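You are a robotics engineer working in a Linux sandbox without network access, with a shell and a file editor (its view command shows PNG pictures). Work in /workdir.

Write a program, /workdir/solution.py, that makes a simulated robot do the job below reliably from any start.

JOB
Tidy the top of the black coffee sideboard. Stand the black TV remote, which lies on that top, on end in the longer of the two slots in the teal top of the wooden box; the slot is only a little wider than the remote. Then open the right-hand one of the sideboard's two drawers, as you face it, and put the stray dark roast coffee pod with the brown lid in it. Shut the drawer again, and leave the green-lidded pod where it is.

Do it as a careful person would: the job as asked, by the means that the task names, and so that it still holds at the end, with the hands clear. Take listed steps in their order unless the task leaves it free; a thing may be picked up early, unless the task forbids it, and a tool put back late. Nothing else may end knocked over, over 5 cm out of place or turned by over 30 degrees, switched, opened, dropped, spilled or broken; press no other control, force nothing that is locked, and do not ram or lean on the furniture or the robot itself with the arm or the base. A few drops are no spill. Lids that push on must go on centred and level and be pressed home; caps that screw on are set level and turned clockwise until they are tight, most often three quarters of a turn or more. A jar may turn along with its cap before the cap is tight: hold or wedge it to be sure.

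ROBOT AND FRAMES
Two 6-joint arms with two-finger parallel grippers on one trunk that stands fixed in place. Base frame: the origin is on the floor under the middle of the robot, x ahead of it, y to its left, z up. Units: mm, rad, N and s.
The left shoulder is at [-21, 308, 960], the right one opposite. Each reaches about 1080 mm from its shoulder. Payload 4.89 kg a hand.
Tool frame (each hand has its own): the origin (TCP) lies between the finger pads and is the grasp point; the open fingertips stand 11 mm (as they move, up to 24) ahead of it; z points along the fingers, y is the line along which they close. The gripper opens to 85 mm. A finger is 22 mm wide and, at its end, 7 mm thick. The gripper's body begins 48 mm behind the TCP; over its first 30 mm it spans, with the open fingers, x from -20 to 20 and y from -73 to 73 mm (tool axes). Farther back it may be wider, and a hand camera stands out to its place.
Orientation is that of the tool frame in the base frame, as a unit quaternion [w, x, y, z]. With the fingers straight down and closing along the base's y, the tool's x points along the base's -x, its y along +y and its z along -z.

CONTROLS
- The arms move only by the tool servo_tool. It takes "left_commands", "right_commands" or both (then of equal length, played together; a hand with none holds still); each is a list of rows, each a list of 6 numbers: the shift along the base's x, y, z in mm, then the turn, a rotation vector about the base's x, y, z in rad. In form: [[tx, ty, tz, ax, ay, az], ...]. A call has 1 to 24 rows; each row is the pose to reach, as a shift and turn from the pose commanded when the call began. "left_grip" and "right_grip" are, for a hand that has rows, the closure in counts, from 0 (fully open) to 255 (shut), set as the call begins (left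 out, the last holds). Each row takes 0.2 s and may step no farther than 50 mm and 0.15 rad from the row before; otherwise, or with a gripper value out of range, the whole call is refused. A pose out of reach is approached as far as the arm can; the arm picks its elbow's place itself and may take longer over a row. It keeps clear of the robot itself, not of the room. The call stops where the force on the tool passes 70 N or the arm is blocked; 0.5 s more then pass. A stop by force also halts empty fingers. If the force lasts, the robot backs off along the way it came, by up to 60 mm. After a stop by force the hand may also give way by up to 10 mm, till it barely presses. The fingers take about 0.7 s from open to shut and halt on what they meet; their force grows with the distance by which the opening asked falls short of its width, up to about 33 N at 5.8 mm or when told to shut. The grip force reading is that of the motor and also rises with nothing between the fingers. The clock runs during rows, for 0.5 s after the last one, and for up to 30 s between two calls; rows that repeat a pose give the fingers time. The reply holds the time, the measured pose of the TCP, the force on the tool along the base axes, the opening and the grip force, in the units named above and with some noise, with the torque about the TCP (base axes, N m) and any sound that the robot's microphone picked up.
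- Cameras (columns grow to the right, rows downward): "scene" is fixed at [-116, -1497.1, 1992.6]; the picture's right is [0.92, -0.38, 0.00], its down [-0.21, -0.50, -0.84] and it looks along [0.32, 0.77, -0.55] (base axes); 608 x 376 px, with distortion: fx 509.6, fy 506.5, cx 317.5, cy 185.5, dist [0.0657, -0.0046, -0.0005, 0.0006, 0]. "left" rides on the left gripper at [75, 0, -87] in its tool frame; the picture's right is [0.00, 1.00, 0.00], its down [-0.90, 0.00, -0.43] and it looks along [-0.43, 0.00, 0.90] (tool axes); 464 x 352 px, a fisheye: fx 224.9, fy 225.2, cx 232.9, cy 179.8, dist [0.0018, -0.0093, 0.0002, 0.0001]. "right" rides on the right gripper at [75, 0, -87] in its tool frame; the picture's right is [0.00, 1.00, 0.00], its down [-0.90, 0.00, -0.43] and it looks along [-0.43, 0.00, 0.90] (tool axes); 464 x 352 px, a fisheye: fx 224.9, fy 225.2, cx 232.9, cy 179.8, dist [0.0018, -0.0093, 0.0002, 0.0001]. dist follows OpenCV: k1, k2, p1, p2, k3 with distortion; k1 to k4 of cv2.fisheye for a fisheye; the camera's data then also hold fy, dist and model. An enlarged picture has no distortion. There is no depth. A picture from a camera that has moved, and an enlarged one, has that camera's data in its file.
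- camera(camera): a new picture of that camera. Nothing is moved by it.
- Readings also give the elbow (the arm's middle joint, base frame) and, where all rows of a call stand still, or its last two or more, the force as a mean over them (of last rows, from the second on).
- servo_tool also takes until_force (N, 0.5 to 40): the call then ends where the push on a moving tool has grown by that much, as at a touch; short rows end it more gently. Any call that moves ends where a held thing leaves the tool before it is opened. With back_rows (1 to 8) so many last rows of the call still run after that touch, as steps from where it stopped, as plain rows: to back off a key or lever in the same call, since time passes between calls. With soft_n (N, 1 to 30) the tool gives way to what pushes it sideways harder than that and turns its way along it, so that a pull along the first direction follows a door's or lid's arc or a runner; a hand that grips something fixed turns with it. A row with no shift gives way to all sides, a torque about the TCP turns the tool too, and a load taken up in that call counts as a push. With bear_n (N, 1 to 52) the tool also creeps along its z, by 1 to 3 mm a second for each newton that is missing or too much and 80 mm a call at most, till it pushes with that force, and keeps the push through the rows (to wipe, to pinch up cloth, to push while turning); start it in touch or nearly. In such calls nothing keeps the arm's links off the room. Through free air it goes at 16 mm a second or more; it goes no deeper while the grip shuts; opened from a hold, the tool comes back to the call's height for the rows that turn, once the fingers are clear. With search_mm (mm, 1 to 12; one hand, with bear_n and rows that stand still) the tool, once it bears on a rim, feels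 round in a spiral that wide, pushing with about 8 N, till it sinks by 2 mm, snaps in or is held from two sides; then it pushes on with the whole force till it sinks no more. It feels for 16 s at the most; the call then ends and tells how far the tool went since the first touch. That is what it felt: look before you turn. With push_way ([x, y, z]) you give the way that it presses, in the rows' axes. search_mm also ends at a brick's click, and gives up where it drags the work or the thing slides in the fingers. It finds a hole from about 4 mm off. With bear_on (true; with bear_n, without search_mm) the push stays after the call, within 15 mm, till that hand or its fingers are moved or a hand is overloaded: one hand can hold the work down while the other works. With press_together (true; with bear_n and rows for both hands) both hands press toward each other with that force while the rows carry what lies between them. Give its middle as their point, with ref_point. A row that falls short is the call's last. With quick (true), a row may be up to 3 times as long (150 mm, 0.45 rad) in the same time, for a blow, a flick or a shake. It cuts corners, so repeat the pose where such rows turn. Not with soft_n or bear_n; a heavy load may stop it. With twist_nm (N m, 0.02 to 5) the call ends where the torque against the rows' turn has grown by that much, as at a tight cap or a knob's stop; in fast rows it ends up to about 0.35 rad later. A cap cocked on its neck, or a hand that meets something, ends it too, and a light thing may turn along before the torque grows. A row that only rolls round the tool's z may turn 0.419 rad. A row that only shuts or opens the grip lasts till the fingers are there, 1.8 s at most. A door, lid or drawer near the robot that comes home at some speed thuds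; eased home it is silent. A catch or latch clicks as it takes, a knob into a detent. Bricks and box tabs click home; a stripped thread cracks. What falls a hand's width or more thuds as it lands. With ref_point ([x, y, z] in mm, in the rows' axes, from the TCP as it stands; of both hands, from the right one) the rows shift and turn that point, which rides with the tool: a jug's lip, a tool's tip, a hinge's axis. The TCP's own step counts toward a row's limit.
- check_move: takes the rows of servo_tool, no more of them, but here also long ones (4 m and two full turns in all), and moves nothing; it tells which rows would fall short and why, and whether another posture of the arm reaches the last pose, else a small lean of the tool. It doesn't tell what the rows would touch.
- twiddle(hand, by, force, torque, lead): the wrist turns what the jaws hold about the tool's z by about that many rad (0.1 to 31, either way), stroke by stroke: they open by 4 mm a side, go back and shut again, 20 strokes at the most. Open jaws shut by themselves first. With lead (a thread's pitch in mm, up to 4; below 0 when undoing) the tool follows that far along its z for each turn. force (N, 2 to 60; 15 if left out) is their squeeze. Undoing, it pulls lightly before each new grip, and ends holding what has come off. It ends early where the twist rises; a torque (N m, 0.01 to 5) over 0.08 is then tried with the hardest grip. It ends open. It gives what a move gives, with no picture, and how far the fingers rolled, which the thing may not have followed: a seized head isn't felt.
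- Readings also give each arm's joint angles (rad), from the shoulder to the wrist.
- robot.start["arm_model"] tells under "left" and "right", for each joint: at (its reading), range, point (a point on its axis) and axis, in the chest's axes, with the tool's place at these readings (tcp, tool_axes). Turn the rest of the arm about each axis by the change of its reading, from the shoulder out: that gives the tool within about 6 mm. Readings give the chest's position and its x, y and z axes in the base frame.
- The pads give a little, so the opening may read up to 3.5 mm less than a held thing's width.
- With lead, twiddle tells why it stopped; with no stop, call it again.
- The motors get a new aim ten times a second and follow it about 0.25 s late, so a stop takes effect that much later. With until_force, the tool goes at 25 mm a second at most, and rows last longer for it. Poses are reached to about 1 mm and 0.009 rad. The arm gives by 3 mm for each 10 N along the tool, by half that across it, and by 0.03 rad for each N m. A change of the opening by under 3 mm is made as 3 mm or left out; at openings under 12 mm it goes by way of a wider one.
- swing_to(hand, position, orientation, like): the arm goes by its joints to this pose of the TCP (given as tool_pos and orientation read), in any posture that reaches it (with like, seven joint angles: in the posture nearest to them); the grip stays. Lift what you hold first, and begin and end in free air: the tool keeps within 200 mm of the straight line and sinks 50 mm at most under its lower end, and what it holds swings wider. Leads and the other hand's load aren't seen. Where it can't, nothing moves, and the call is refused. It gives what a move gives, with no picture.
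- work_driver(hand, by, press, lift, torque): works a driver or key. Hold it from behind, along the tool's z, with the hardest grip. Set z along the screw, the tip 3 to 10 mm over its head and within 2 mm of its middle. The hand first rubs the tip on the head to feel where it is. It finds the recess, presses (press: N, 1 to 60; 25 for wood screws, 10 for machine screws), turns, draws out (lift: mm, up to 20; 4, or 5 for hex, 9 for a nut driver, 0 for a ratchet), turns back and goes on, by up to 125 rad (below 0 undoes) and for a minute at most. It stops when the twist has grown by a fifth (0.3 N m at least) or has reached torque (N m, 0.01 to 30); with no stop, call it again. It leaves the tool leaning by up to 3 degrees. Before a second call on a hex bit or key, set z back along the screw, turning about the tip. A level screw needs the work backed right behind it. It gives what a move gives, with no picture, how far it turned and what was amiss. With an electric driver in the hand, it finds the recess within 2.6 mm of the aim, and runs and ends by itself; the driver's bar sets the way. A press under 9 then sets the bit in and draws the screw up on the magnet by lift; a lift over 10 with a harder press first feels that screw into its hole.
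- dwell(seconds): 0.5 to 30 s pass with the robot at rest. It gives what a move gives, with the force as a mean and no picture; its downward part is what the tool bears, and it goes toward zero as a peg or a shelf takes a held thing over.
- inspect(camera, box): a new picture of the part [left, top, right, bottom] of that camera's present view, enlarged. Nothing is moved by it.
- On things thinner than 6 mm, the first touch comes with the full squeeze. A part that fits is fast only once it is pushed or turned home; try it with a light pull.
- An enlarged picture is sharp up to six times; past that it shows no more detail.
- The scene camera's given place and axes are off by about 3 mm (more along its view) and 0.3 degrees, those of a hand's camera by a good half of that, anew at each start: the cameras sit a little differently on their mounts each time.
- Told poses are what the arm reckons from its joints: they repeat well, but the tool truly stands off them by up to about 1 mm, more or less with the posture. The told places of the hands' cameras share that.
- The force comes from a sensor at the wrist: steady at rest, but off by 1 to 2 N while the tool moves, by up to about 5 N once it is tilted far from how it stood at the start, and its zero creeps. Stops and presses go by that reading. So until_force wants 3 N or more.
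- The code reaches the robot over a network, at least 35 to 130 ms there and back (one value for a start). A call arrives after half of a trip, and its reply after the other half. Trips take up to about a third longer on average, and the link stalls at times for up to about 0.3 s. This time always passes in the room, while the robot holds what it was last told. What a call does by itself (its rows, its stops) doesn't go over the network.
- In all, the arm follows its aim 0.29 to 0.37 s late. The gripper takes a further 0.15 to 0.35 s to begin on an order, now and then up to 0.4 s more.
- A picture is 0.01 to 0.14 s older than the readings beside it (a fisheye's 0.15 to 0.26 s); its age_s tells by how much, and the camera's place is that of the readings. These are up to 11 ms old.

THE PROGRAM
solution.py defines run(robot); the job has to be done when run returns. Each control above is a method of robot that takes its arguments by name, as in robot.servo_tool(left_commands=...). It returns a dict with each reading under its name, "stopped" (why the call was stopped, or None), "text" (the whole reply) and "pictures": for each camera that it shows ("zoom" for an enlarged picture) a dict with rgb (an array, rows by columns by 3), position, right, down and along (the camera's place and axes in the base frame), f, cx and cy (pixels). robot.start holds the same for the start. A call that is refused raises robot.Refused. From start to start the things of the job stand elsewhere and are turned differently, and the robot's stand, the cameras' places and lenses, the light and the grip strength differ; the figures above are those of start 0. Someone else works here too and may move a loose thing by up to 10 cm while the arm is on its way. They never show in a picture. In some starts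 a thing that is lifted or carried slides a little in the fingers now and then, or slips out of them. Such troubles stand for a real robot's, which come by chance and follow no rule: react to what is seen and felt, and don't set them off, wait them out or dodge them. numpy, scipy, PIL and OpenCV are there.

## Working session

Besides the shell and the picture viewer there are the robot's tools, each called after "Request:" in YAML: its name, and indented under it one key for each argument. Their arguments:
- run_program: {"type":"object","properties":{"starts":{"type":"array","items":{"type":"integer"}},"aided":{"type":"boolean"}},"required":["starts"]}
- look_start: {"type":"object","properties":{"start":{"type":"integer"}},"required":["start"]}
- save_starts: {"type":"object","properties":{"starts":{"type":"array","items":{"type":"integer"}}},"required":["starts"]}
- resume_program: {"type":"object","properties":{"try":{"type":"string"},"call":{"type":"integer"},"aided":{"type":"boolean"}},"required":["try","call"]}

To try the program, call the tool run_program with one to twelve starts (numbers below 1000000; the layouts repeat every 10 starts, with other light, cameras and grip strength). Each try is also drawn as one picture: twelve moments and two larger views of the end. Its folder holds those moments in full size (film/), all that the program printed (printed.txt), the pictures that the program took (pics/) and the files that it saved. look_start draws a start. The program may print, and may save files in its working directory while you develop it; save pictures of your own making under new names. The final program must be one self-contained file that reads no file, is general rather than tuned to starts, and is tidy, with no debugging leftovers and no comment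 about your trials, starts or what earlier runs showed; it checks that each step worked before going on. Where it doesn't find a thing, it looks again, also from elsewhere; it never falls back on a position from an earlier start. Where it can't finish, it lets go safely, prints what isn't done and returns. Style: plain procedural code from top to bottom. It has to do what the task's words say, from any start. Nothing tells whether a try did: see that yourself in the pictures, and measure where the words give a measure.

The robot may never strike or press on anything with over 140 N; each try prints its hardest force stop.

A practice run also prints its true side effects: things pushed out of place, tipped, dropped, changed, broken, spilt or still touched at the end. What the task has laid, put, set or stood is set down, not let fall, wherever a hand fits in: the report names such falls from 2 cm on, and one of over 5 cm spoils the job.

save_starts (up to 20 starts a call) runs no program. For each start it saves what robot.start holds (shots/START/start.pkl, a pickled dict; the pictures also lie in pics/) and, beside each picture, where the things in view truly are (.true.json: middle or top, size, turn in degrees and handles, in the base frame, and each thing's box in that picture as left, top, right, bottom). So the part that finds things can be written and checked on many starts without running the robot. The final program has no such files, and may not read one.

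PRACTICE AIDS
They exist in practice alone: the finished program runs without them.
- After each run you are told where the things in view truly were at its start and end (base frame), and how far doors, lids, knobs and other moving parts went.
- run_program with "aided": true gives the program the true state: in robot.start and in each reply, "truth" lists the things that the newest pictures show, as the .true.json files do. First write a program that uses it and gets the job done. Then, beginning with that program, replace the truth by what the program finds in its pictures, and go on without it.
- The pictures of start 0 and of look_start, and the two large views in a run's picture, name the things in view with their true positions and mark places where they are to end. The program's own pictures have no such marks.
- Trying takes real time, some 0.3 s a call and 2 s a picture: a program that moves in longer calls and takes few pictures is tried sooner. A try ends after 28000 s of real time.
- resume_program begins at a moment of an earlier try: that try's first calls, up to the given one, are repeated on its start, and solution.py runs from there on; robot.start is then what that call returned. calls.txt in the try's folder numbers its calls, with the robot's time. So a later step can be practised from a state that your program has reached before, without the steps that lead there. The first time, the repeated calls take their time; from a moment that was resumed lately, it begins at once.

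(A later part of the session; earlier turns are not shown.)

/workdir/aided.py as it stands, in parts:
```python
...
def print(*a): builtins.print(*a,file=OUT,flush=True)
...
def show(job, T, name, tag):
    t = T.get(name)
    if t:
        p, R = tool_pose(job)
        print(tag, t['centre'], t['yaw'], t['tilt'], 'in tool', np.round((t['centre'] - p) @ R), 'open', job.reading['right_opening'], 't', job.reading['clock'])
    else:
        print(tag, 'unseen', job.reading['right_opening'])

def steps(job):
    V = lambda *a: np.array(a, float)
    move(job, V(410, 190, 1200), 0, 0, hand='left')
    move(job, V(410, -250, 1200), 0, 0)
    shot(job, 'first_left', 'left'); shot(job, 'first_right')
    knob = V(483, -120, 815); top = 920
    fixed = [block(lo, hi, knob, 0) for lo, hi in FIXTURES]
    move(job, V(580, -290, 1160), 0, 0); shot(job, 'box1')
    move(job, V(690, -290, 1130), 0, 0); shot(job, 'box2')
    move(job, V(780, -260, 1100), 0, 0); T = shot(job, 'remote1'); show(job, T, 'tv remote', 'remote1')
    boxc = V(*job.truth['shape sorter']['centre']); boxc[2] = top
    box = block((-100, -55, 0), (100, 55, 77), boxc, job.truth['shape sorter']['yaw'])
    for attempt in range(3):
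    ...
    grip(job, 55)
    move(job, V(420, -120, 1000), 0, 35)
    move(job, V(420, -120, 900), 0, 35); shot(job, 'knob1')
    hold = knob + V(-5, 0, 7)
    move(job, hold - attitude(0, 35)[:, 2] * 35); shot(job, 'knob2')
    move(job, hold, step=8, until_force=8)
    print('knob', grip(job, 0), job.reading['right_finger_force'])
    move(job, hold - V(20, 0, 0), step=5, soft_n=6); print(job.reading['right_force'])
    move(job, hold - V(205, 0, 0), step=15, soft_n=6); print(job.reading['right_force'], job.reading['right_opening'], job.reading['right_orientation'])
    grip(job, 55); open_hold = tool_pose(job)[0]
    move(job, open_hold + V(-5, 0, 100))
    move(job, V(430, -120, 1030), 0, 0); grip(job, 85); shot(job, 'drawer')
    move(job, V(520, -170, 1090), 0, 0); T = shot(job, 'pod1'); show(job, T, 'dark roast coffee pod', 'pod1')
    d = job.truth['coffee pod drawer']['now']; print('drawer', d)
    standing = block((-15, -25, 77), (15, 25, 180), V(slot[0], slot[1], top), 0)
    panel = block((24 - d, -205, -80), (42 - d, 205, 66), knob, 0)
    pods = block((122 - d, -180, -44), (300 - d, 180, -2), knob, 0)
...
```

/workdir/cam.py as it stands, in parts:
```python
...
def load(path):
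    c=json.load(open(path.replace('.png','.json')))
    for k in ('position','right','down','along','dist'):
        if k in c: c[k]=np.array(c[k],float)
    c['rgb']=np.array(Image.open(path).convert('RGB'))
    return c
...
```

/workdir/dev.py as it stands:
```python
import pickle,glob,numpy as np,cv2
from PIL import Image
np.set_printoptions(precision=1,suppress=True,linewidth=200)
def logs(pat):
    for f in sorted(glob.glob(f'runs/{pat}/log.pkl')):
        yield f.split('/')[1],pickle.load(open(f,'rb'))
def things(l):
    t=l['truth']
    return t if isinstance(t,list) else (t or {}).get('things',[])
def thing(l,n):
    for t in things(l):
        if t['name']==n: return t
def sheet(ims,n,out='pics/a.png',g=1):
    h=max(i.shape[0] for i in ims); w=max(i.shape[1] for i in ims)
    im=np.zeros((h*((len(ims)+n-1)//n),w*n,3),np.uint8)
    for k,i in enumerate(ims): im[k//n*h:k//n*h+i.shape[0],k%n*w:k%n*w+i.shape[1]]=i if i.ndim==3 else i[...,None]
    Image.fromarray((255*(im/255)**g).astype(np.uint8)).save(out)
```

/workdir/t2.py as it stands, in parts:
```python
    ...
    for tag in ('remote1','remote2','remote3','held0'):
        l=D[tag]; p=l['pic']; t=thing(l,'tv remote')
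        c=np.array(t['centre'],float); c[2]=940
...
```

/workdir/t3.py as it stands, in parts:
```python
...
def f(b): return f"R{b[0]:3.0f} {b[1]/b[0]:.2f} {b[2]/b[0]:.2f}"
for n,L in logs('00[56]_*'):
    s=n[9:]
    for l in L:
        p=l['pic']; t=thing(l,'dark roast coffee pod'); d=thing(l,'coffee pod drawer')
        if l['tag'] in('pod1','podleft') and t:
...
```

```bash
cd /workdir; cat > src/a_head.py <<'E'
"""Tidy the coffee sideboard: remote into the long slot, stray pod into the right-hand drawer.

The right arm does the work and finds everything with its hand camera. Lengths are in mm and
angles in degrees. A hand pose is [x, y, z, yaw, tilt]: the fingers always close along a level
line; at tilt 0 they point down, at tilt 90 they point along the yaw with the camera below.
"""
from itertools import permutations, product
from types import SimpleNamespace

import cv2
import numpy as np
from numpy.linalg import norm
from scipy.spatial.transform import Rotation

UP = np.array([0.0, 0.0, 1.0])

# Sizes of the things.
REMOTE_LENGTH, REMOTE_WIDTH, REMOTE_THICKNESS = 170.0, 46.0, 17.0
POWER_ALONG, PLUS_ALONG, MINUS_ALONG = 55.0, 15.6, -11.6  # the keys' marks, from the remote's middle
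MARK_ABOVE, MARK_SIZE, POWER_KEY_SIZE = 11.0, 10.5, 18.3
BOX_LENGTH, BOX_WIDTH, BOX_HEIGHT, SLOT_DEPTH = 200.0, 110.0, 77.0, 71.0
POD_SIZE, POD_HEIGHT = 49.0, 42.0
KNOB_SIZE, KNOB_SPACING, KNOB_BELOW_TOP = 30.0, 420.0, 105.0

# Blocks to keep clear of, by two corners (inward, left, up) from the knob of the right-hand drawer.
FIXTURES = [((22, -260, -815), (444, 680, 105)),      # sideboard
            ((457, -1000, -815), (600, 1000, 1000)),  # wall
            ((217, 15, 105), (364, 295, 365)),        # brewer
            ((72, 15, 250), (317, 165, 403)),         # its head
            ((89, 15, 105), (217, 165, 132)),         # its drip tray
            ((422, -28, 105), (457, 12, 270))]        # its plug
DRAWER_PARTS = [((24, -205, -80), (42, 205, 66)),     # front
                ((42, -195, -60), (200, -180, 46)),   # sides
                ((42, 180, -60), (200, 195, 46)),
                ((122, -180, -44), (300, 180, -2))]   # rows of pods
DRAWER_SPOT = np.array([82.0, 0.0, -44.0])            # the floor just behind the drawer's front
DRAWER_PULL = 205.0

# Poses in the base frame that are clear of the furniture.
LEFT_REST = np.array([410.0, 190.0, 1200.0, 0.0, 0.0])
RIGHT_REST = np.array([430.0, -280.0, 1180.0, 0.0, 0.0])
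YAW_LIMIT = 166.0


class Trouble(Exception):
    """A step did not work out."""


E
cat > src/b_math.py <<'E'
# ---------------------------------------------------------------- geometry

def unit(vector):
    return vector / norm(vector)


def turn(yaw):
    return Rotation.from_euler('z', yaw, degrees=True).as_matrix()


def attitude(yaw, tilt):
    """The tool's axes as columns."""
    return Rotation.from_euler('ZY', [yaw, 180 - tilt], degrees=True).as_matrix()


def angle(rise, run):
    return np.degrees(np.arctan2(rise, run))


def pose(place, yaw, tilt):
    return np.r_[place, yaw, tilt]


def shifted(hand, shift):
    return hand + np.r_[shift, 0, 0]


def beside(thing, inward, left, up):
    """A point given in the level axes of a thing that has a place and a yaw."""
    return thing.place + turn(thing.yaw) @ [inward, left, up]


def path(poses, step):
    """Poses along the straight legs between the given ones, at most step mm and 7 degrees apart."""
    between = []
    for begin, end in zip(poses, poses[1:]):
        count = max(norm((end - begin)[:3]) / step, norm((end - begin)[3:]) / 7, 1)
        between.extend(np.linspace(begin, end, int(np.ceil(count)) + 1)[1:])
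    return between


E
cat > src/c_vision.py <<'E'
# ---------------------------------------------------------------- pictures

def camera_axes(picture):
    return np.array([picture['right'], picture['down'], picture['along']])


def fisheye_stretch(picture, off_axis):
    return 1 + sum(k * off_axis ** (2 * n + 2) for n, k in enumerate(picture['dist']))


def rays(picture, pixels):
    """Unit directions in the base frame through pixels of a hand camera's picture."""
    flat = (np.reshape(pixels, (-1, 2)) - [picture['cx'], picture['cy']]) / [picture['f'], picture['fy']]
    radius = np.maximum(norm(flat, axis=1), 1e-9)
    off_axis = radius
    for _ in range(5):
        off_axis = radius / fisheye_stretch(picture, off_axis)
    return np.c_[flat * (np.sin(off_axis) / radius)[:, None], np.cos(off_axis)] @ camera_axes(picture)


def project(picture, points):
    """Pixels at which points of the base frame show."""
    local = (points - picture['position']) @ camera_axes(picture).T
    radius = np.maximum(norm(local[..., :2], axis=-1), 1e-9)
    off_axis = np.arctan2(radius, local[..., 2])
    flat = local[..., :2] * (off_axis * fisheye_stretch(picture, off_axis) / radius)[..., None]
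    return flat * [picture['f'], picture['fy']] + [picture['cx'], picture['cy']]


def on_level(picture, pixels, height):
    """Points where the pixels' rays meet a level plane."""
    ways = rays(picture, pixels)
    return picture['position'] + ways * (height - picture['position'][2]) / np.minimum(ways[:, 2:], -0.02)


def level_view(picture, middle, yaw, length, width):
    """A level rectangle as seen from above, at 1 mm a pixel: its colours and its points."""
    along, across = np.mgrid[-length / 2:length / 2 + 1, -width / 2:width / 2 + 1]
    points = middle + np.dstack([along, across, 0 * along]) @ turn(yaw).T
    where = project(picture, points).astype(np.float32)
    return cv2.remap(picture['rgb'], where, None, cv2.INTER_LINEAR), points


def channels(rgb):
    return cv2.split(cv2.GaussianBlur(rgb.astype(np.float32), (0, 0), 0.7))


def morph(image, operation, size):
    size = int(size) // 2 * 2 + 1
    disc = cv2.getStructuringElement(cv2.MORPH_ELLIPSE, (size, size))
    return cv2.morphologyEx(image.astype(np.float32), operation, disc)


def outlines(mask, least_area):
    """Outer outlines of a mask's patches, largest first."""
    found = cv2.findContours(mask.astype(np.uint8), cv2.RETR_EXTERNAL, cv2.CHAIN_APPROX_NONE)[0]
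    return sorted((c for c in found if cv2.contourArea(c) >= least_area), key=cv2.contourArea, reverse=True)


def filled(outline, shape):
    return cv2.drawContours(np.zeros(shape[:2], np.uint8), [outline], -1, 1, -1) > 0


def diameter(outline):
    return 2 * cv2.minEnclosingCircle(outline)[1] + 1


def roundness(outline):
    return cv2.contourArea(outline) / (np.pi / 4 * (diameter(outline) - 1) ** 2)


def centre_of(weights):
    sums = cv2.moments(weights.astype(np.float32))
    return np.array([sums['m10'], sums['m01']]) / max(sums['m00'], 1e-9)


def rectangle(points):
    """Middle, length, width and yaw of the smallest level rectangle round the points."""
    (x, y), (first, second), yaw = cv2.minAreaRect(points[:, :2].astype(np.float32))
    if first < second:
        first, second, yaw = second, first, yaw + 90
    return np.array([x, y, points[0, 2]]), first, second, yaw


# ---------------------------------------------------------------- finding things in a picture

def teal(rgb):
    red, green, blue = channels(rgb)
    return (green - red > 0.25 * green) & (blue > 0.7 * green) & (blue < 1.2 * green) & (green > 60)


def see_box(picture):
    """The middle of the box's top and of its longer slot, and the yaw across that slot."""
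    mask = teal(picture['rgb'])
    eye = picture['position']
    for outline in outlines(mask, 600):
        length = rectangle(on_level(picture, outline, eye[2] - 100))[1]
        height = eye[2] - 100 * BOX_LENGTH / length
        middle, _, width, yaw = rectangle(on_level(picture, outline, height))
        slots = [rectangle(on_level(picture, hole, height))
                 for hole in outlines(filled(outline, mask.shape) & ~mask, 40)[:2]]
        if abs(width - BOX_WIDTH) < 12 and len(slots) == 2:
            return SimpleNamespace(place=middle, slot=max(slots, key=lambda slot: slot[1])[0], yaw=yaw % 180 - 90)
    return None


def white_marks(whiteness, key_size):
    """Centre and size of each bright mark on a dark ground that is no larger than a key."""
    bright = morph(whiteness, cv2.MORPH_TOPHAT, 1.3 * key_size)
    peak = morph(bright, cv2.MORPH_DILATE, key_size)
    marks = []
    for outline in outlines((bright > 0.5 * peak) & (peak > 60), 0.03 * key_size ** 2):
        near = morph(filled(outline, bright.shape), cv2.MORPH_DILATE, 3)
        marks.append((centre_of(near * np.maximum(bright - 0.25 * peak, 0)), diameter(outline)))
    return marks


def see_remote(picture, facing=UP):
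    """The remote's middle and its axis toward the red power key, from the marks on its three keys."""
    red, green, blue = channels(picture['rgb'])
    whiteness = np.minimum(green, blue)
    reddish = (red - green > np.maximum(25, 0.3 * red)) & (abs(green - blue) < 0.3 * (red - green))
    span = POWER_ALONG - MINUS_ALONG
    shares = np.array([PLUS_ALONG - MINUS_ALONG, POWER_ALONG - PLUS_ALONG]) / span
    best, least_misfit = None, 1.0
    for outline in outlines(morph(reddish, cv2.MORPH_CLOSE, 5), 20)[:8]:
        hull = cv2.convexHull(outline)
        size = diameter(hull)
        if size > 70 or roundness(hull) < 0.35:
            continue
        key = morph(filled(hull, red.shape), cv2.MORPH_ERODE, 0.15 * size) > 0
        ground, lettering = np.percentile(whiteness[key], [20, 98])
        power = centre_of(key * np.maximum(whiteness - (0.7 * ground + 0.3 * lettering), 0))
        marks = [mark for mark in white_marks(whiteness, size) if size < norm(mark[0] - power) < 7 * size]
        for (plus, plus_size), (minus, minus_size) in permutations(marks, 2):
            # Three points on a line at known spacings fix that line in space.
            ways = rays(picture, [power, plus, minus])
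            mix = np.linalg.lstsq(ways[::2].T, ways[1], rcond=None)[0]
            if mix.min() <= 0:
                continue
            ends = ways[::2] * (mix / shares)[:, None]
            points = np.array([ends[0], ways[1], ends[1]]) * span / norm(ends[0] - ends[1])
            bend = norm(shares @ points[::2] - points[1])
            sizes = norm(points, axis=1) * [size, plus_size, minus_size] / picture['f']
            misfit = norm([bend / 2, *np.log(sizes / [POWER_KEY_SIZE, MARK_SIZE, MARK_SIZE]) / [0.25, 0.4, 0.4]])
            axis = unit(points[0] - points[2])
            if misfit < least_misfit and abs(axis @ facing) < 0.9:
                face = unit(facing - (facing @ axis) * axis)
                middle = picture['position'] + points[1] - PLUS_ALONG * axis - MARK_ABOVE * face
                best, least_misfit = SimpleNamespace(place=middle, axis=axis), misfit
    return best


def see_knobs(picture, height):
    """The places of round brass things of a knob's size on a dark ground, at the knobs' height."""
    red, green, blue = channels(picture['rgb'])
    brass = (red > 45) & (green > 0.5 * red) & (green < 0.95 * red) & (blue < 0.6 * red)
    knobs = []
    for outline in outlines(morph(brass, cv2.MORPH_OPEN, 3), 30):
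        hull = cv2.convexHull(outline)
        inside = filled(hull, red.shape)
        place = on_level(picture, centre_of(inside), height)[0]
        size = diameter(hull) * norm(place - picture['position']) / picture['f']
        if abs(size / KNOB_SIZE - 1) < 0.3 and roundness(hull) > 0.5:
            around = (morph(inside, cv2.MORPH_DILATE, 0.7 * diameter(hull)) > 0) & ~inside
            if np.median(red[around]) < 0.5 * np.median(red[inside]):
                knobs.append(place)
    return knobs


def see_drawers(picture, height):
    """The right-hand one of the pair of knobs, and the yaw into the sideboard."""
    for right, left in permutations(see_knobs(picture, height), 2):
        yaw = angle(right[0] - left[0], left[1] - right[1])
        if abs(norm(left - right) - KNOB_SPACING) < 25 and abs(yaw) < 30:
            return SimpleNamespace(place=right, yaw=yaw)
    return None


def see_upright_pod(picture, near, reach):
    """The foot of a pod with a brown, white-lettered lid that stands on the level of the point near."""
    rgb, points = level_view(picture, near + POD_HEIGHT * UP, 0, 2 * reach, 2 * reach)
    red, green, blue = channels(rgb)
    brown = (red > 45) & (green > 0.4 * red) & (green < 0.74 * red) & (blue < 0.8 * green)
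    for outline in outlines(morph(morph(brown, cv2.MORPH_OPEN, 3), cv2.MORPH_CLOSE, 5), 500):
        hull = cv2.convexHull(outline)
        lid = filled(hull, red.shape)
        if abs(diameter(hull) / POD_SIZE - 0.95) < 0.17 and roundness(hull) > 0.75:
            lettering = lid & (blue > np.percentile(blue[lid], 93))
            if np.median(red[lid & brown]) < 0.8 * np.median(red[lettering]):
                return SimpleNamespace(place=points[lid].mean(axis=0) - POD_HEIGHT * UP, upright=True)
    return None


def see_toppled_pod(picture, near, reach):
    """The spot under a pod's white cup that shows from above, on the level of the point near."""
    rgb, points = level_view(picture, near + POD_SIZE / 2 * UP, 0, 2 * reach, 2 * reach)
    red, green, blue = channels(rgb)
    white = (green > 100) & (blue > 0.68 * red) & (red > 0.85 * green)
    for outline in outlines(morph(white, cv2.MORPH_OPEN, 21), 800):
        if diameter(outline) < 1.5 * POD_SIZE:
            return SimpleNamespace(place=points[filled(outline, red.shape)].mean(axis=0) - POD_SIZE / 2 * UP,
                                   upright=False)
    return None


E
cat src/a_head.py src/b_math.py src/c_vision.py > vis.py
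cat > t1.py <<'E'
from dev import *
from vis import *
import time
for n,L in logs('00[56]_*'):
    out=[]
    for l in L:
        p=l['pic']
        if l['tag'] in('box2','remote1','remote2','remote3','held0','held3','held4'):
            w,x,y,z=l['reading']['right_orientation']; R=Rotation.from_quat([x,y,z,w]).as_matrix()
            t0=time.time(); r=see_remote(p,-R[:,2] if 'held' in l['tag'] else UP); t=thing(l,'tv remote')
            if r is None: out.append(l['tag']+':None'); continue
            ax=r.axis
            inc=np.degrees(np.arcsin(abs(ax[2])))
            out.append(f"{np.round(r.place-t['centre']).astype(int).tolist()}/{inc-t['tilt']:.1f}".replace(' ',''))
    print(n[9:],*out,round(time.time()-t0,2))
print()
for n,L in logs('00[56]_*'):
    out=[]
    for l in L:
        p=l['pic']; t=thing(l,'dark roast coffee pod'); d=thing(l,'coffee pod drawer')
        if l['tag'] in('knob1','knob2','knob3','knob4'):
            out.append(str([np.round(k-d['handles'][0]).astype(int).tolist() for k in see_knobs(p,815)]).replace(' ',''))
        if l['tag'] in('first_right','pod1','pod2','podleft') and t:
            c=np.array(t['centre'])-[0,0,21]
            r=see_upright_pod(p,c+[30,20,0],250)
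            out.append(str(r and np.round(r.place-c).astype(int)[:2].tolist()).replace(' ',''))
            r=see_toppled_pod(p,c+[30,20,0],250)
            if r: out.append('T'+str(r.place))
    print(n[9:],*out)
E
python3 t1.py
```

```text
2 [3,0,-1]/0.6 [4,1,-3]/1.9 [1,-1,4]/1.4 [0,-1,3]/0.4 [0,-1,1]/0.4 [0,0,2]/0.5 [-1,0,1]/-0.3 0.04
0 [9,-1,-6]/4.2 [1,0,0]/0.1 [-1,-1,0]/0.5 [-1,-1,0]/0.6 [0,-1,0]/0.4 [-1,0,0]/0.3 [-1,-1,1]/-8.0 0.07
1 [-11,0,17]/3.5 [2,-2,0]/1.6 [0,-1,3]/0.4 [-1,0,2]/0.4 [-1,0,2]/0.1 [-1,-1,1]/0.7 [1,-1,1]/-1.5 0.05
12 [24,7,-28]/7.1 [5,1,-7]/2.8 [-1,-1,0]/0.6 [-2,-1,0]/0.5 [-2,-2,-2]/0.5 [1,0,0]/0.4 [-1,0,1]/-1.6 0.06
3 [0,-2,3]/2.0 [0,-1,4]/1.7 [0,-2,4]/0.9 [0,-2,1]/0.2 [0,-2,0]/0.3 [2,0,1]/0.3 [1,0,2]/-5.1 0.04
4 [3,1,-4]/1.9 [-1,0,-1]/0.9 [2,2,3]/1.7 [1,1,0]/0.2 [1,1,0]/0.3 [0,0,-1]/0.1 [1,0,1]/-2.2 0.05
5 [6,-3,-4]/2.1 [3,-2,-2]/1.1 [-1,4,-3]/0.4 [-2,3,-2]/0.6 [-2,3,-4]/1.0 [4,-2,0]/0.9 [3,-2,5]/-5.2 0.04
6 [6,-2,0]/0.9 [0,-2,7]/1.7 [3,0,2]/0.1 [2,0,2]/0.6 [1,-1,2]/0.3 [0,0,3]/1.1 [-1,-1,2]/-1.2 0.04
7 [0,-3,-2]/2.9 [-2,-2,-1]/0.0 [1,-1,-1]/0.0 [1,0,-1]/0.0 [0,0,-1]/0.3 [0,-1,-1]/-0.1 [1,-1,0]/-1.1 0.05
8 [1,-1,-1]/0.5 [-1,0,2]/1.0 [1,-1,-1]/0.2 [1,-2,0]/0.4 [0,-1,-2]/0.3 [21,3,-8]/3.4 held4:None 0.0
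9 [-10,-3,14]/4.9 [0,0,1]/0.6 [2,1,-1]/0.1 [1,0,0]/0.4 [1,0,-1]/0.0 [1,-1,0]/0.1 [1,-1,1]/-3.7 0.04

2 [2,0] T[752.5  95.3 920. ] [[0,0,0],[-88,107,0]] [[1,0,0]] [3,-1] [2,-1] None [[3,-1,0],[-38,17,0],[-43,93,0],[215,-66,0],[219,439,0]] [[0,0,0],[-86,104,0]]
0 [1,0] T[668.9  -8.3 920. ] [[0,-1,0],[-88,107,0]] [[-3,-1,0]] [2,-2] [2,0] None [[-38,16,0],[2,-1,0],[-39,96,0],[-35,-111,0],[209,-65,0],[214,431,0]] [[-2,-2,0],[-87,102,0]]
1 [2,-1] [[-1,-2,0],[-87,106,0]] [[2,-1,0],[-88,70,0]] [1,-2] [3,-1] None [[-40,17,0],[1,-2,0],[-37,-110,0],[217,438,0]] [[-2,-2,0],[-87,101,0]]
12 [1,-1] [[-87,106,0],[-2,-1,0]] [[-1,-1,0]] [1,-1] [0,-1] T[737.6  90.9 920. ] [0,0] T[355.7 135.1 771. ] [[-39,17,0],[2,-1,0],[-41,95,0],[217,433,0]] [[-1,-1,0],[-86,104,0]]
3 [2,-2] [[0,-1,0],[-87,107,0]] [[2,-1,0],[-86,71,0]] [2,-1] [2,0] None T[441.2 143.7 771. ] [[-39,16,0],[3,-1,0],[-40,95,0],[-35,-110,0],[222,441,0]] [[-84,104,0],[0,-1,0]]
4 [-1,1] [[-3,0,0],[-89,106,0],[-89,184,0]] [[-4,0,0]] [-1,0] [2,-1] T[499.2  90.7 920. ] None [[-40,17,0],[1,-1,0],[-37,-110,0]] [[-4,-1,0],[-87,103,0]]
5 [2,-2] [[-87,105,0],[0,-3,0]] [[1,-2,0],[-87,69,0]] [3,-3] T[ 359.  -419.6  920. ] [2,-3] None [[3,-3,0],[-39,15,0],[-39,98,0],[214,425,0]] [[0,-4,0],[-85,101,0]]
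6 [5,-1] T[687.6   0.7 920. ] [[2,-1,0],[-86,107,0]] [[4,-1,0]] [4,-1] [3,2] T[417.9 -24.8 920. ] None [[-38,17,0],[4,-2,0],[-40,94,0],[-35,-111,0],[53,-358,0],[225,444,0]] [[2,-2,0],[-88,102,0]]
7 [-2,0] T[660.1 -17.6 920. ] [[-5,-2,0],[-90,105,0],[-90,184,0]] [[-5,-2,0]] [-1,-2] [-1,-2] None T[353.4 136.6 771. ] [[-41,17,0],[-1,-2,0],[210,427,0]] [[-4,-3,0],[-89,102,0]]
8 [-2,0] [[-2,-1,0],[-88,106,0]] [[-4,-1,0]] [0,0] [2,-1] None [[0,-1,0],[-42,17,0],[212,430,0]] [[-2,-1,0]]
9 [2,2] [[-2,-1,0],[-89,108,0]] [[-2,-1,0]] [2,-1] [2,0] [-1,1] [[-39,17,0],[1,-2,0],[216,439,0]] [[-2,-1,0],[-87,104,0]]
```

```bash
cd /workdir; cat > t3.py <<'E'
from dev import *
from vis import *
ims=[];ims2=[]
for n,L in logs('006_start[016]'):
    for l in L:
        p=l['pic']; t=thing(l,'dark roast coffee pod')
        if l['tag']=='knob3': ims.append(p['rgb'][:260])
        if l['tag']=='podleft':
            rgb,_=level_view(p,np.array(t['centre'])+[0,0,21],0,114,114)
            red, green, blue = channels(rgb)
            brown = (red > 45) & (green > 0.4 * red) & (green < 0.74 * red) & (blue < 0.8 * green)
            ims2.append(cv2.resize(np.hstack([rgb,np.dstack([brown*255]*3).astype(np.uint8)]),None,fx=2,fy=2))
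sheet(ims+ims2,3)
E
python3 t3.py
```

```text
(no output)
```

View /workdir/pics/a.png

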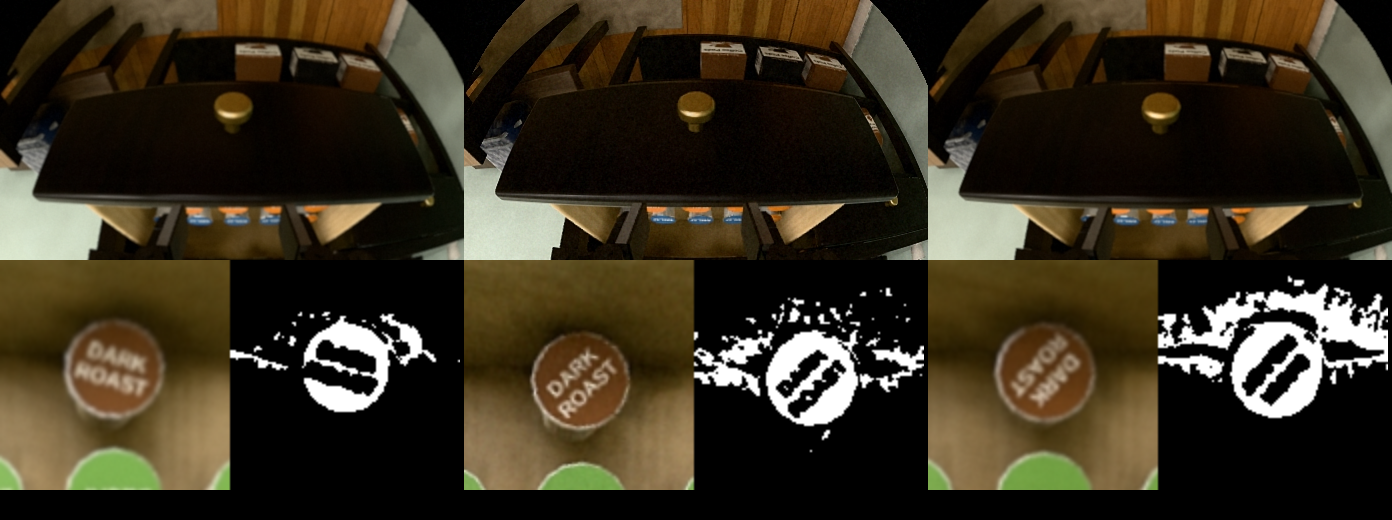

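```bash
cd /workdir; cat > t3.py <<'E'
from dev import *
from vis import *
def hue(p,c,size,m=None):
    v,_=level_view(p,np.array(c,float),0,size,size); r,g,b=channels(v)
    h=(r-g)/np.maximum(r-b,1)
    if m is not None: h=h[m]
    return "%.2f %.2f %.2f"%tuple(np.percentile(h,[10,50,90]))
yy,xx=np.mgrid[-40:41,-40:41]; rr=np.hypot(xx,yy)
for n,L in logs('00[56]_*'):
    s=n[9:]
    for l in L:
        p=l['pic']; t=thing(l,'dark roast coffee pod'); d=thing(l,'coffee pod drawer')
        if l['tag'] in('pod2','podleft') and t:
            s+=" |lid "+hue(p,np.array(t['centre'])+[0,0,21],80,rr<19)
            if l['tag']=='podleft': s+=" |ring "+hue(p,np.array(t['centre'])+[0,0,21],80,(rr>29)&(rr<38))
        if l['tag']=='knob3':
            k=np.array(d['handles'][0]); s+=" |knob "+hue(p,k,12)+" |carton "+hue(p,k+[-39,16,0],12)
        if l['tag']=='knob1':
            k=np.array(d['handles'][0]); s+=" |knob "+hue(p,k,12)+" |bottle "+hue(p,k+[-88,106,0],12)
    print(s)
E
python3 t3.py
```

```text
2 |knob 0.39 0.40 0.41 |bottle 0.50 0.51 0.53 |lid 0.49 0.53 0.54 |lid 0.48 0.50 0.52 |ring 0.33 0.37 0.39 |knob 0.38 0.39 0.40 |carton 0.49 0.51 0.52
0 |knob 0.38 0.39 0.39 |bottle 0.49 0.51 0.53 |lid 0.51 0.52 0.54 |lid 0.46 0.51 0.54 |ring 0.27 0.31 0.35 |knob 0.37 0.38 0.39 |carton 0.49 0.50 0.50
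1 |knob 0.38 0.39 0.40 |bottle 0.50 0.51 0.53 |lid 0.51 0.53 0.54 |lid 0.48 0.51 0.53 |ring 0.27 0.32 0.36 |knob 0.36 0.38 0.39 |carton 0.49 0.51 0.52
12 |knob 0.37 0.38 0.39 |bottle 0.49 0.50 0.52 |lid 0.48 0.52 0.53 |lid 0.46 0.48 0.51 |ring 0.31 0.34 0.36 |knob 0.36 0.37 0.38 |carton 0.48 0.49 0.50
3 |knob 0.36 0.37 0.38 |bottle 0.49 0.50 0.52 |lid 0.49 0.51 0.53 |lid 0.46 0.49 0.52 |ring 0.27 0.30 0.34 |knob 0.36 0.37 0.37 |carton 0.48 0.49 0.50
4 |knob 0.38 0.39 0.40 |bottle 0.50 0.51 0.53 |lid 0.51 0.53 0.55 |lid 0.49 0.51 0.54 |ring 0.29 0.32 0.37 |knob 0.36 0.38 0.39 |carton 0.49 0.51 0.52
5 |knob 0.37 0.39 0.40 |bottle 0.49 0.51 0.52 |lid 0.50 0.52 0.53 |lid 0.46 0.50 0.53 |ring 0.27 0.32 0.36 |knob 0.36 0.37 0.38 |carton 0.49 0.50 0.52
6 |knob 0.38 0.39 0.40 |bottle 0.49 0.51 0.53 |lid 0.51 0.52 0.55 |lid 0.47 0.50 0.53 |ring 0.29 0.32 0.36 |knob 0.37 0.38 0.39 |carton 0.49 0.50 0.51
7 |knob 0.39 0.40 0.40 |bottle 0.51 0.52 0.54 |lid 0.52 0.53 0.54 |lid 0.49 0.50 0.52 |ring 0.34 0.38 0.40 |knob 0.35 0.39 0.40 |carton 0.50 0.51 0.52
8 |knob 0.41 0.42 0.42 |bottle 0.52 0.53 0.55 |lid 0.53 0.55 0.57 |lid 0.52 0.54 0.56 |ring 0.31 0.35 0.40 |knob 0.38 0.40 0.41 |carton 0.52 0.52 0.53
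9 |knob 0.36 0.37 0.38 |bottle 0.48 0.50 0.52 |lid 0.49 0.51 0.54 |lid 0.45 0.50 0.53 |ring 0.25 0.28 0.33 |knob 0.34 0.36 0.37 |carton 0.48 0.48 0.49
```

```bash
cd /workdir; python3 - <<'E'
import pickle,numpy as np
np.set_printoptions(precision=2,suppress=True,linewidth=200)
P=np.array([[*pickle.load(open(f'/workdir/shots/{k}/start.pkl','rb'))[h+'_tool_pos']] for k in range(20) for h in('left','right')]).reshape(20,6)
print(P.min(0),P.max(0))
E
grep -h "pod grip\|^grip\|pod plan\|^plan" runs/006*/out.txt | cut -c1-110; grep -h "stood\|seated" runs/006*/out.txt | cut -c1-100
```

```text
[ 383.2   -4.5 1139.1  416.8 -578.5 1141.6] [ 474.3   81.  1245.3  584.4 -349.4 1227.5]
plan 24.8 -113.0 0 35 [ 847. -351.  944.] -90
grip 46.0 32.6 [-0.4, 0.4, -0.5]
pod plan 23.4 10 20 (np.float64(12.411481889095626), 165)
pod grip 48.4 31.3 [-0.1, 0.3, 1.3]
plan 34.7 -42.0 0 35 [ 846. -338.  944.] 90
grip 46.1 31.9 [-0.1, 0.2, 0.5]
pod plan 14.8 90 20 (np.float64(11.71148188909558), 165)
pod grip 47.4 18.5 [0.8, 0.7, 0.9]
plan 30.4 -161.0 -10 35 [ 813. -214.  945.] 90
grip 46.1 21.9 [0.6, 0.4, -0.1]
pod plan 13.2 -60 -10 (np.float64(19.72724332045889), 0)
pod grip 46.8 20.5 [-0.1, -0.5, 0.7]
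plan 34.7 -86.0 0 35 [ 833. -352.  944.] 90
grip 45.9 22.6 [-0.5, -0.1, 1.2]
pod plan 21.5 -20 10 (np.float64(14.051929699384175), 165)
pod grip 46.2 17.7 [-0.8, 0.4, 0.6]
plan 34.7 -137.0 0 35 [ 778. -255.  944.] 90
grip 46.0 43.0 [0.4, 0.0, 1.1]
pod plan 11.0 80 10 (np.float64(14.051929699384175), 165)
pod grip 48.3 40.8 [-0.3, 0.0, 1.5]
plan 34.7 144.0 0 35 [ 771. -210.  944.] 90
grip 46.1 29.4 [0.1, 0.4, 0.3]
pod plan 21.5 -20 10 (np.float64(14.051929699384175), 165)
pod grip 46.8 17.4 [0.5, 0.3, -0.1]
plan 23.3 20.0 0 35 [ 856. -231.  944.] 90
grip 46.3 28.6 [-0.4, 0.0, 1.0]
pod plan 14.7 90 10 (np.float64(14.051929699384175), 165)
pod grip 48.0 16.7 [-0.2, -0.1, 0.3]
plan 34.7 117.0 0 35 [ 792. -272.  944.] 90
grip 46.0 23.6 [-0.7, -0.1, 1.2]
pod plan 20.9 10 0 (np.float64(14.132096331752024), 0)
pod grip 48.0 18.4 [-0.4, 0.0, 2.9]
plan 29.2 150.0 0 35 [ 815. -238.  944.] 90
grip 46.0 37.8 [-0.8, -0.8, 0.5]
pod plan 11.7 70 20 (np.float64(12.111481889095558), 165)
pod grip 48.1 22.3 [-1.0, 0.3, 4.6]
plan 34.7 78.0 0 35 [ 831. -205.  944.] 90
grip 46.1 40.2 [-0.2, 0.4, 0.2]
pod plan 22.4 10 20 (np.float64(11.911481889095626), 165)
pod grip 46.8 19.6 [0.1, -0.5, 2.6]
seated [633.0, -261.0, 1012.0] 90.0 94 in tool [35. -0. 19.] open 46.0 t 40.8
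stood [638.0, -261.0, 1012.0] 90.0 90 in tool [34. -0. 84.] open 70.4 t 43.6
seated [629.0, -260.0, 1012.0] -90.0 90 in tool [36.  1. 15.] open 46.1 t 35.8
stood [629.0, -260.0, 1012.0] -90.0 90 in tool [35.  0. 75.] open 70.4 t 38.6
seated [631.0, -261.0, 1012.0] -91.0 91 in tool [33.  1. 24.] open 46.1 t 48.1
stood [631.0, -261.0, 1012.0] -91.0 90 in tool [34.  0. 84.] open 70.4 t 51.4
seated [632.0, -261.0, 1012.0] -90.0 92 in tool [34. -0. 17.] open 45.9 t 40.9
stood [635.0, -261.0, 1012.0] -90.0 90 in tool [34.  0. 80.] open 70.4 t 43.6
seated [631.0, -261.0, 1012.0] -90.0 91 in tool [41.  0. 16.] open 46.0 t 42.2
stood [631.0, -262.0, 1012.0] -90.0 90 in tool [42. -1. 76.] open 69.9 t 45.4
seated [630.0, -261.0, 1012.0] -90.0 92 in tool [41. -0. 16.] open 46.1 t 40.6
stood [634.0, -261.0, 1012.0] -90.0 90 in tool [40. -0. 80.] open 70.4 t 43.6
seated [630.0, -261.0, 1012.0] -90.0 90 in tool [35.  0. 16.] open 46.1 t 36.0
stood [630.0, -262.0, 1012.0] -90.0 90 in tool [35. -1. 76.] open 70.3 t 39.0
seated [629.0, -261.0, 1012.0] -90.0 90 in tool [35.  0. 14.] open 46.0 t 40.9
stood [630.0, -261.0, 1012.0] -90.0 90 in tool [35. -0. 75.] open 70.4 t 43.8
seated [634.0, -271.0, 1014.0] -92.0 90 in tool [ 98. -11.  20.] open 0.0 t 35.2
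stood [634.0, -259.0, 1012.0] -92.0 90 in tool [99.  2. 80.] open 70.0 t 39.9
```

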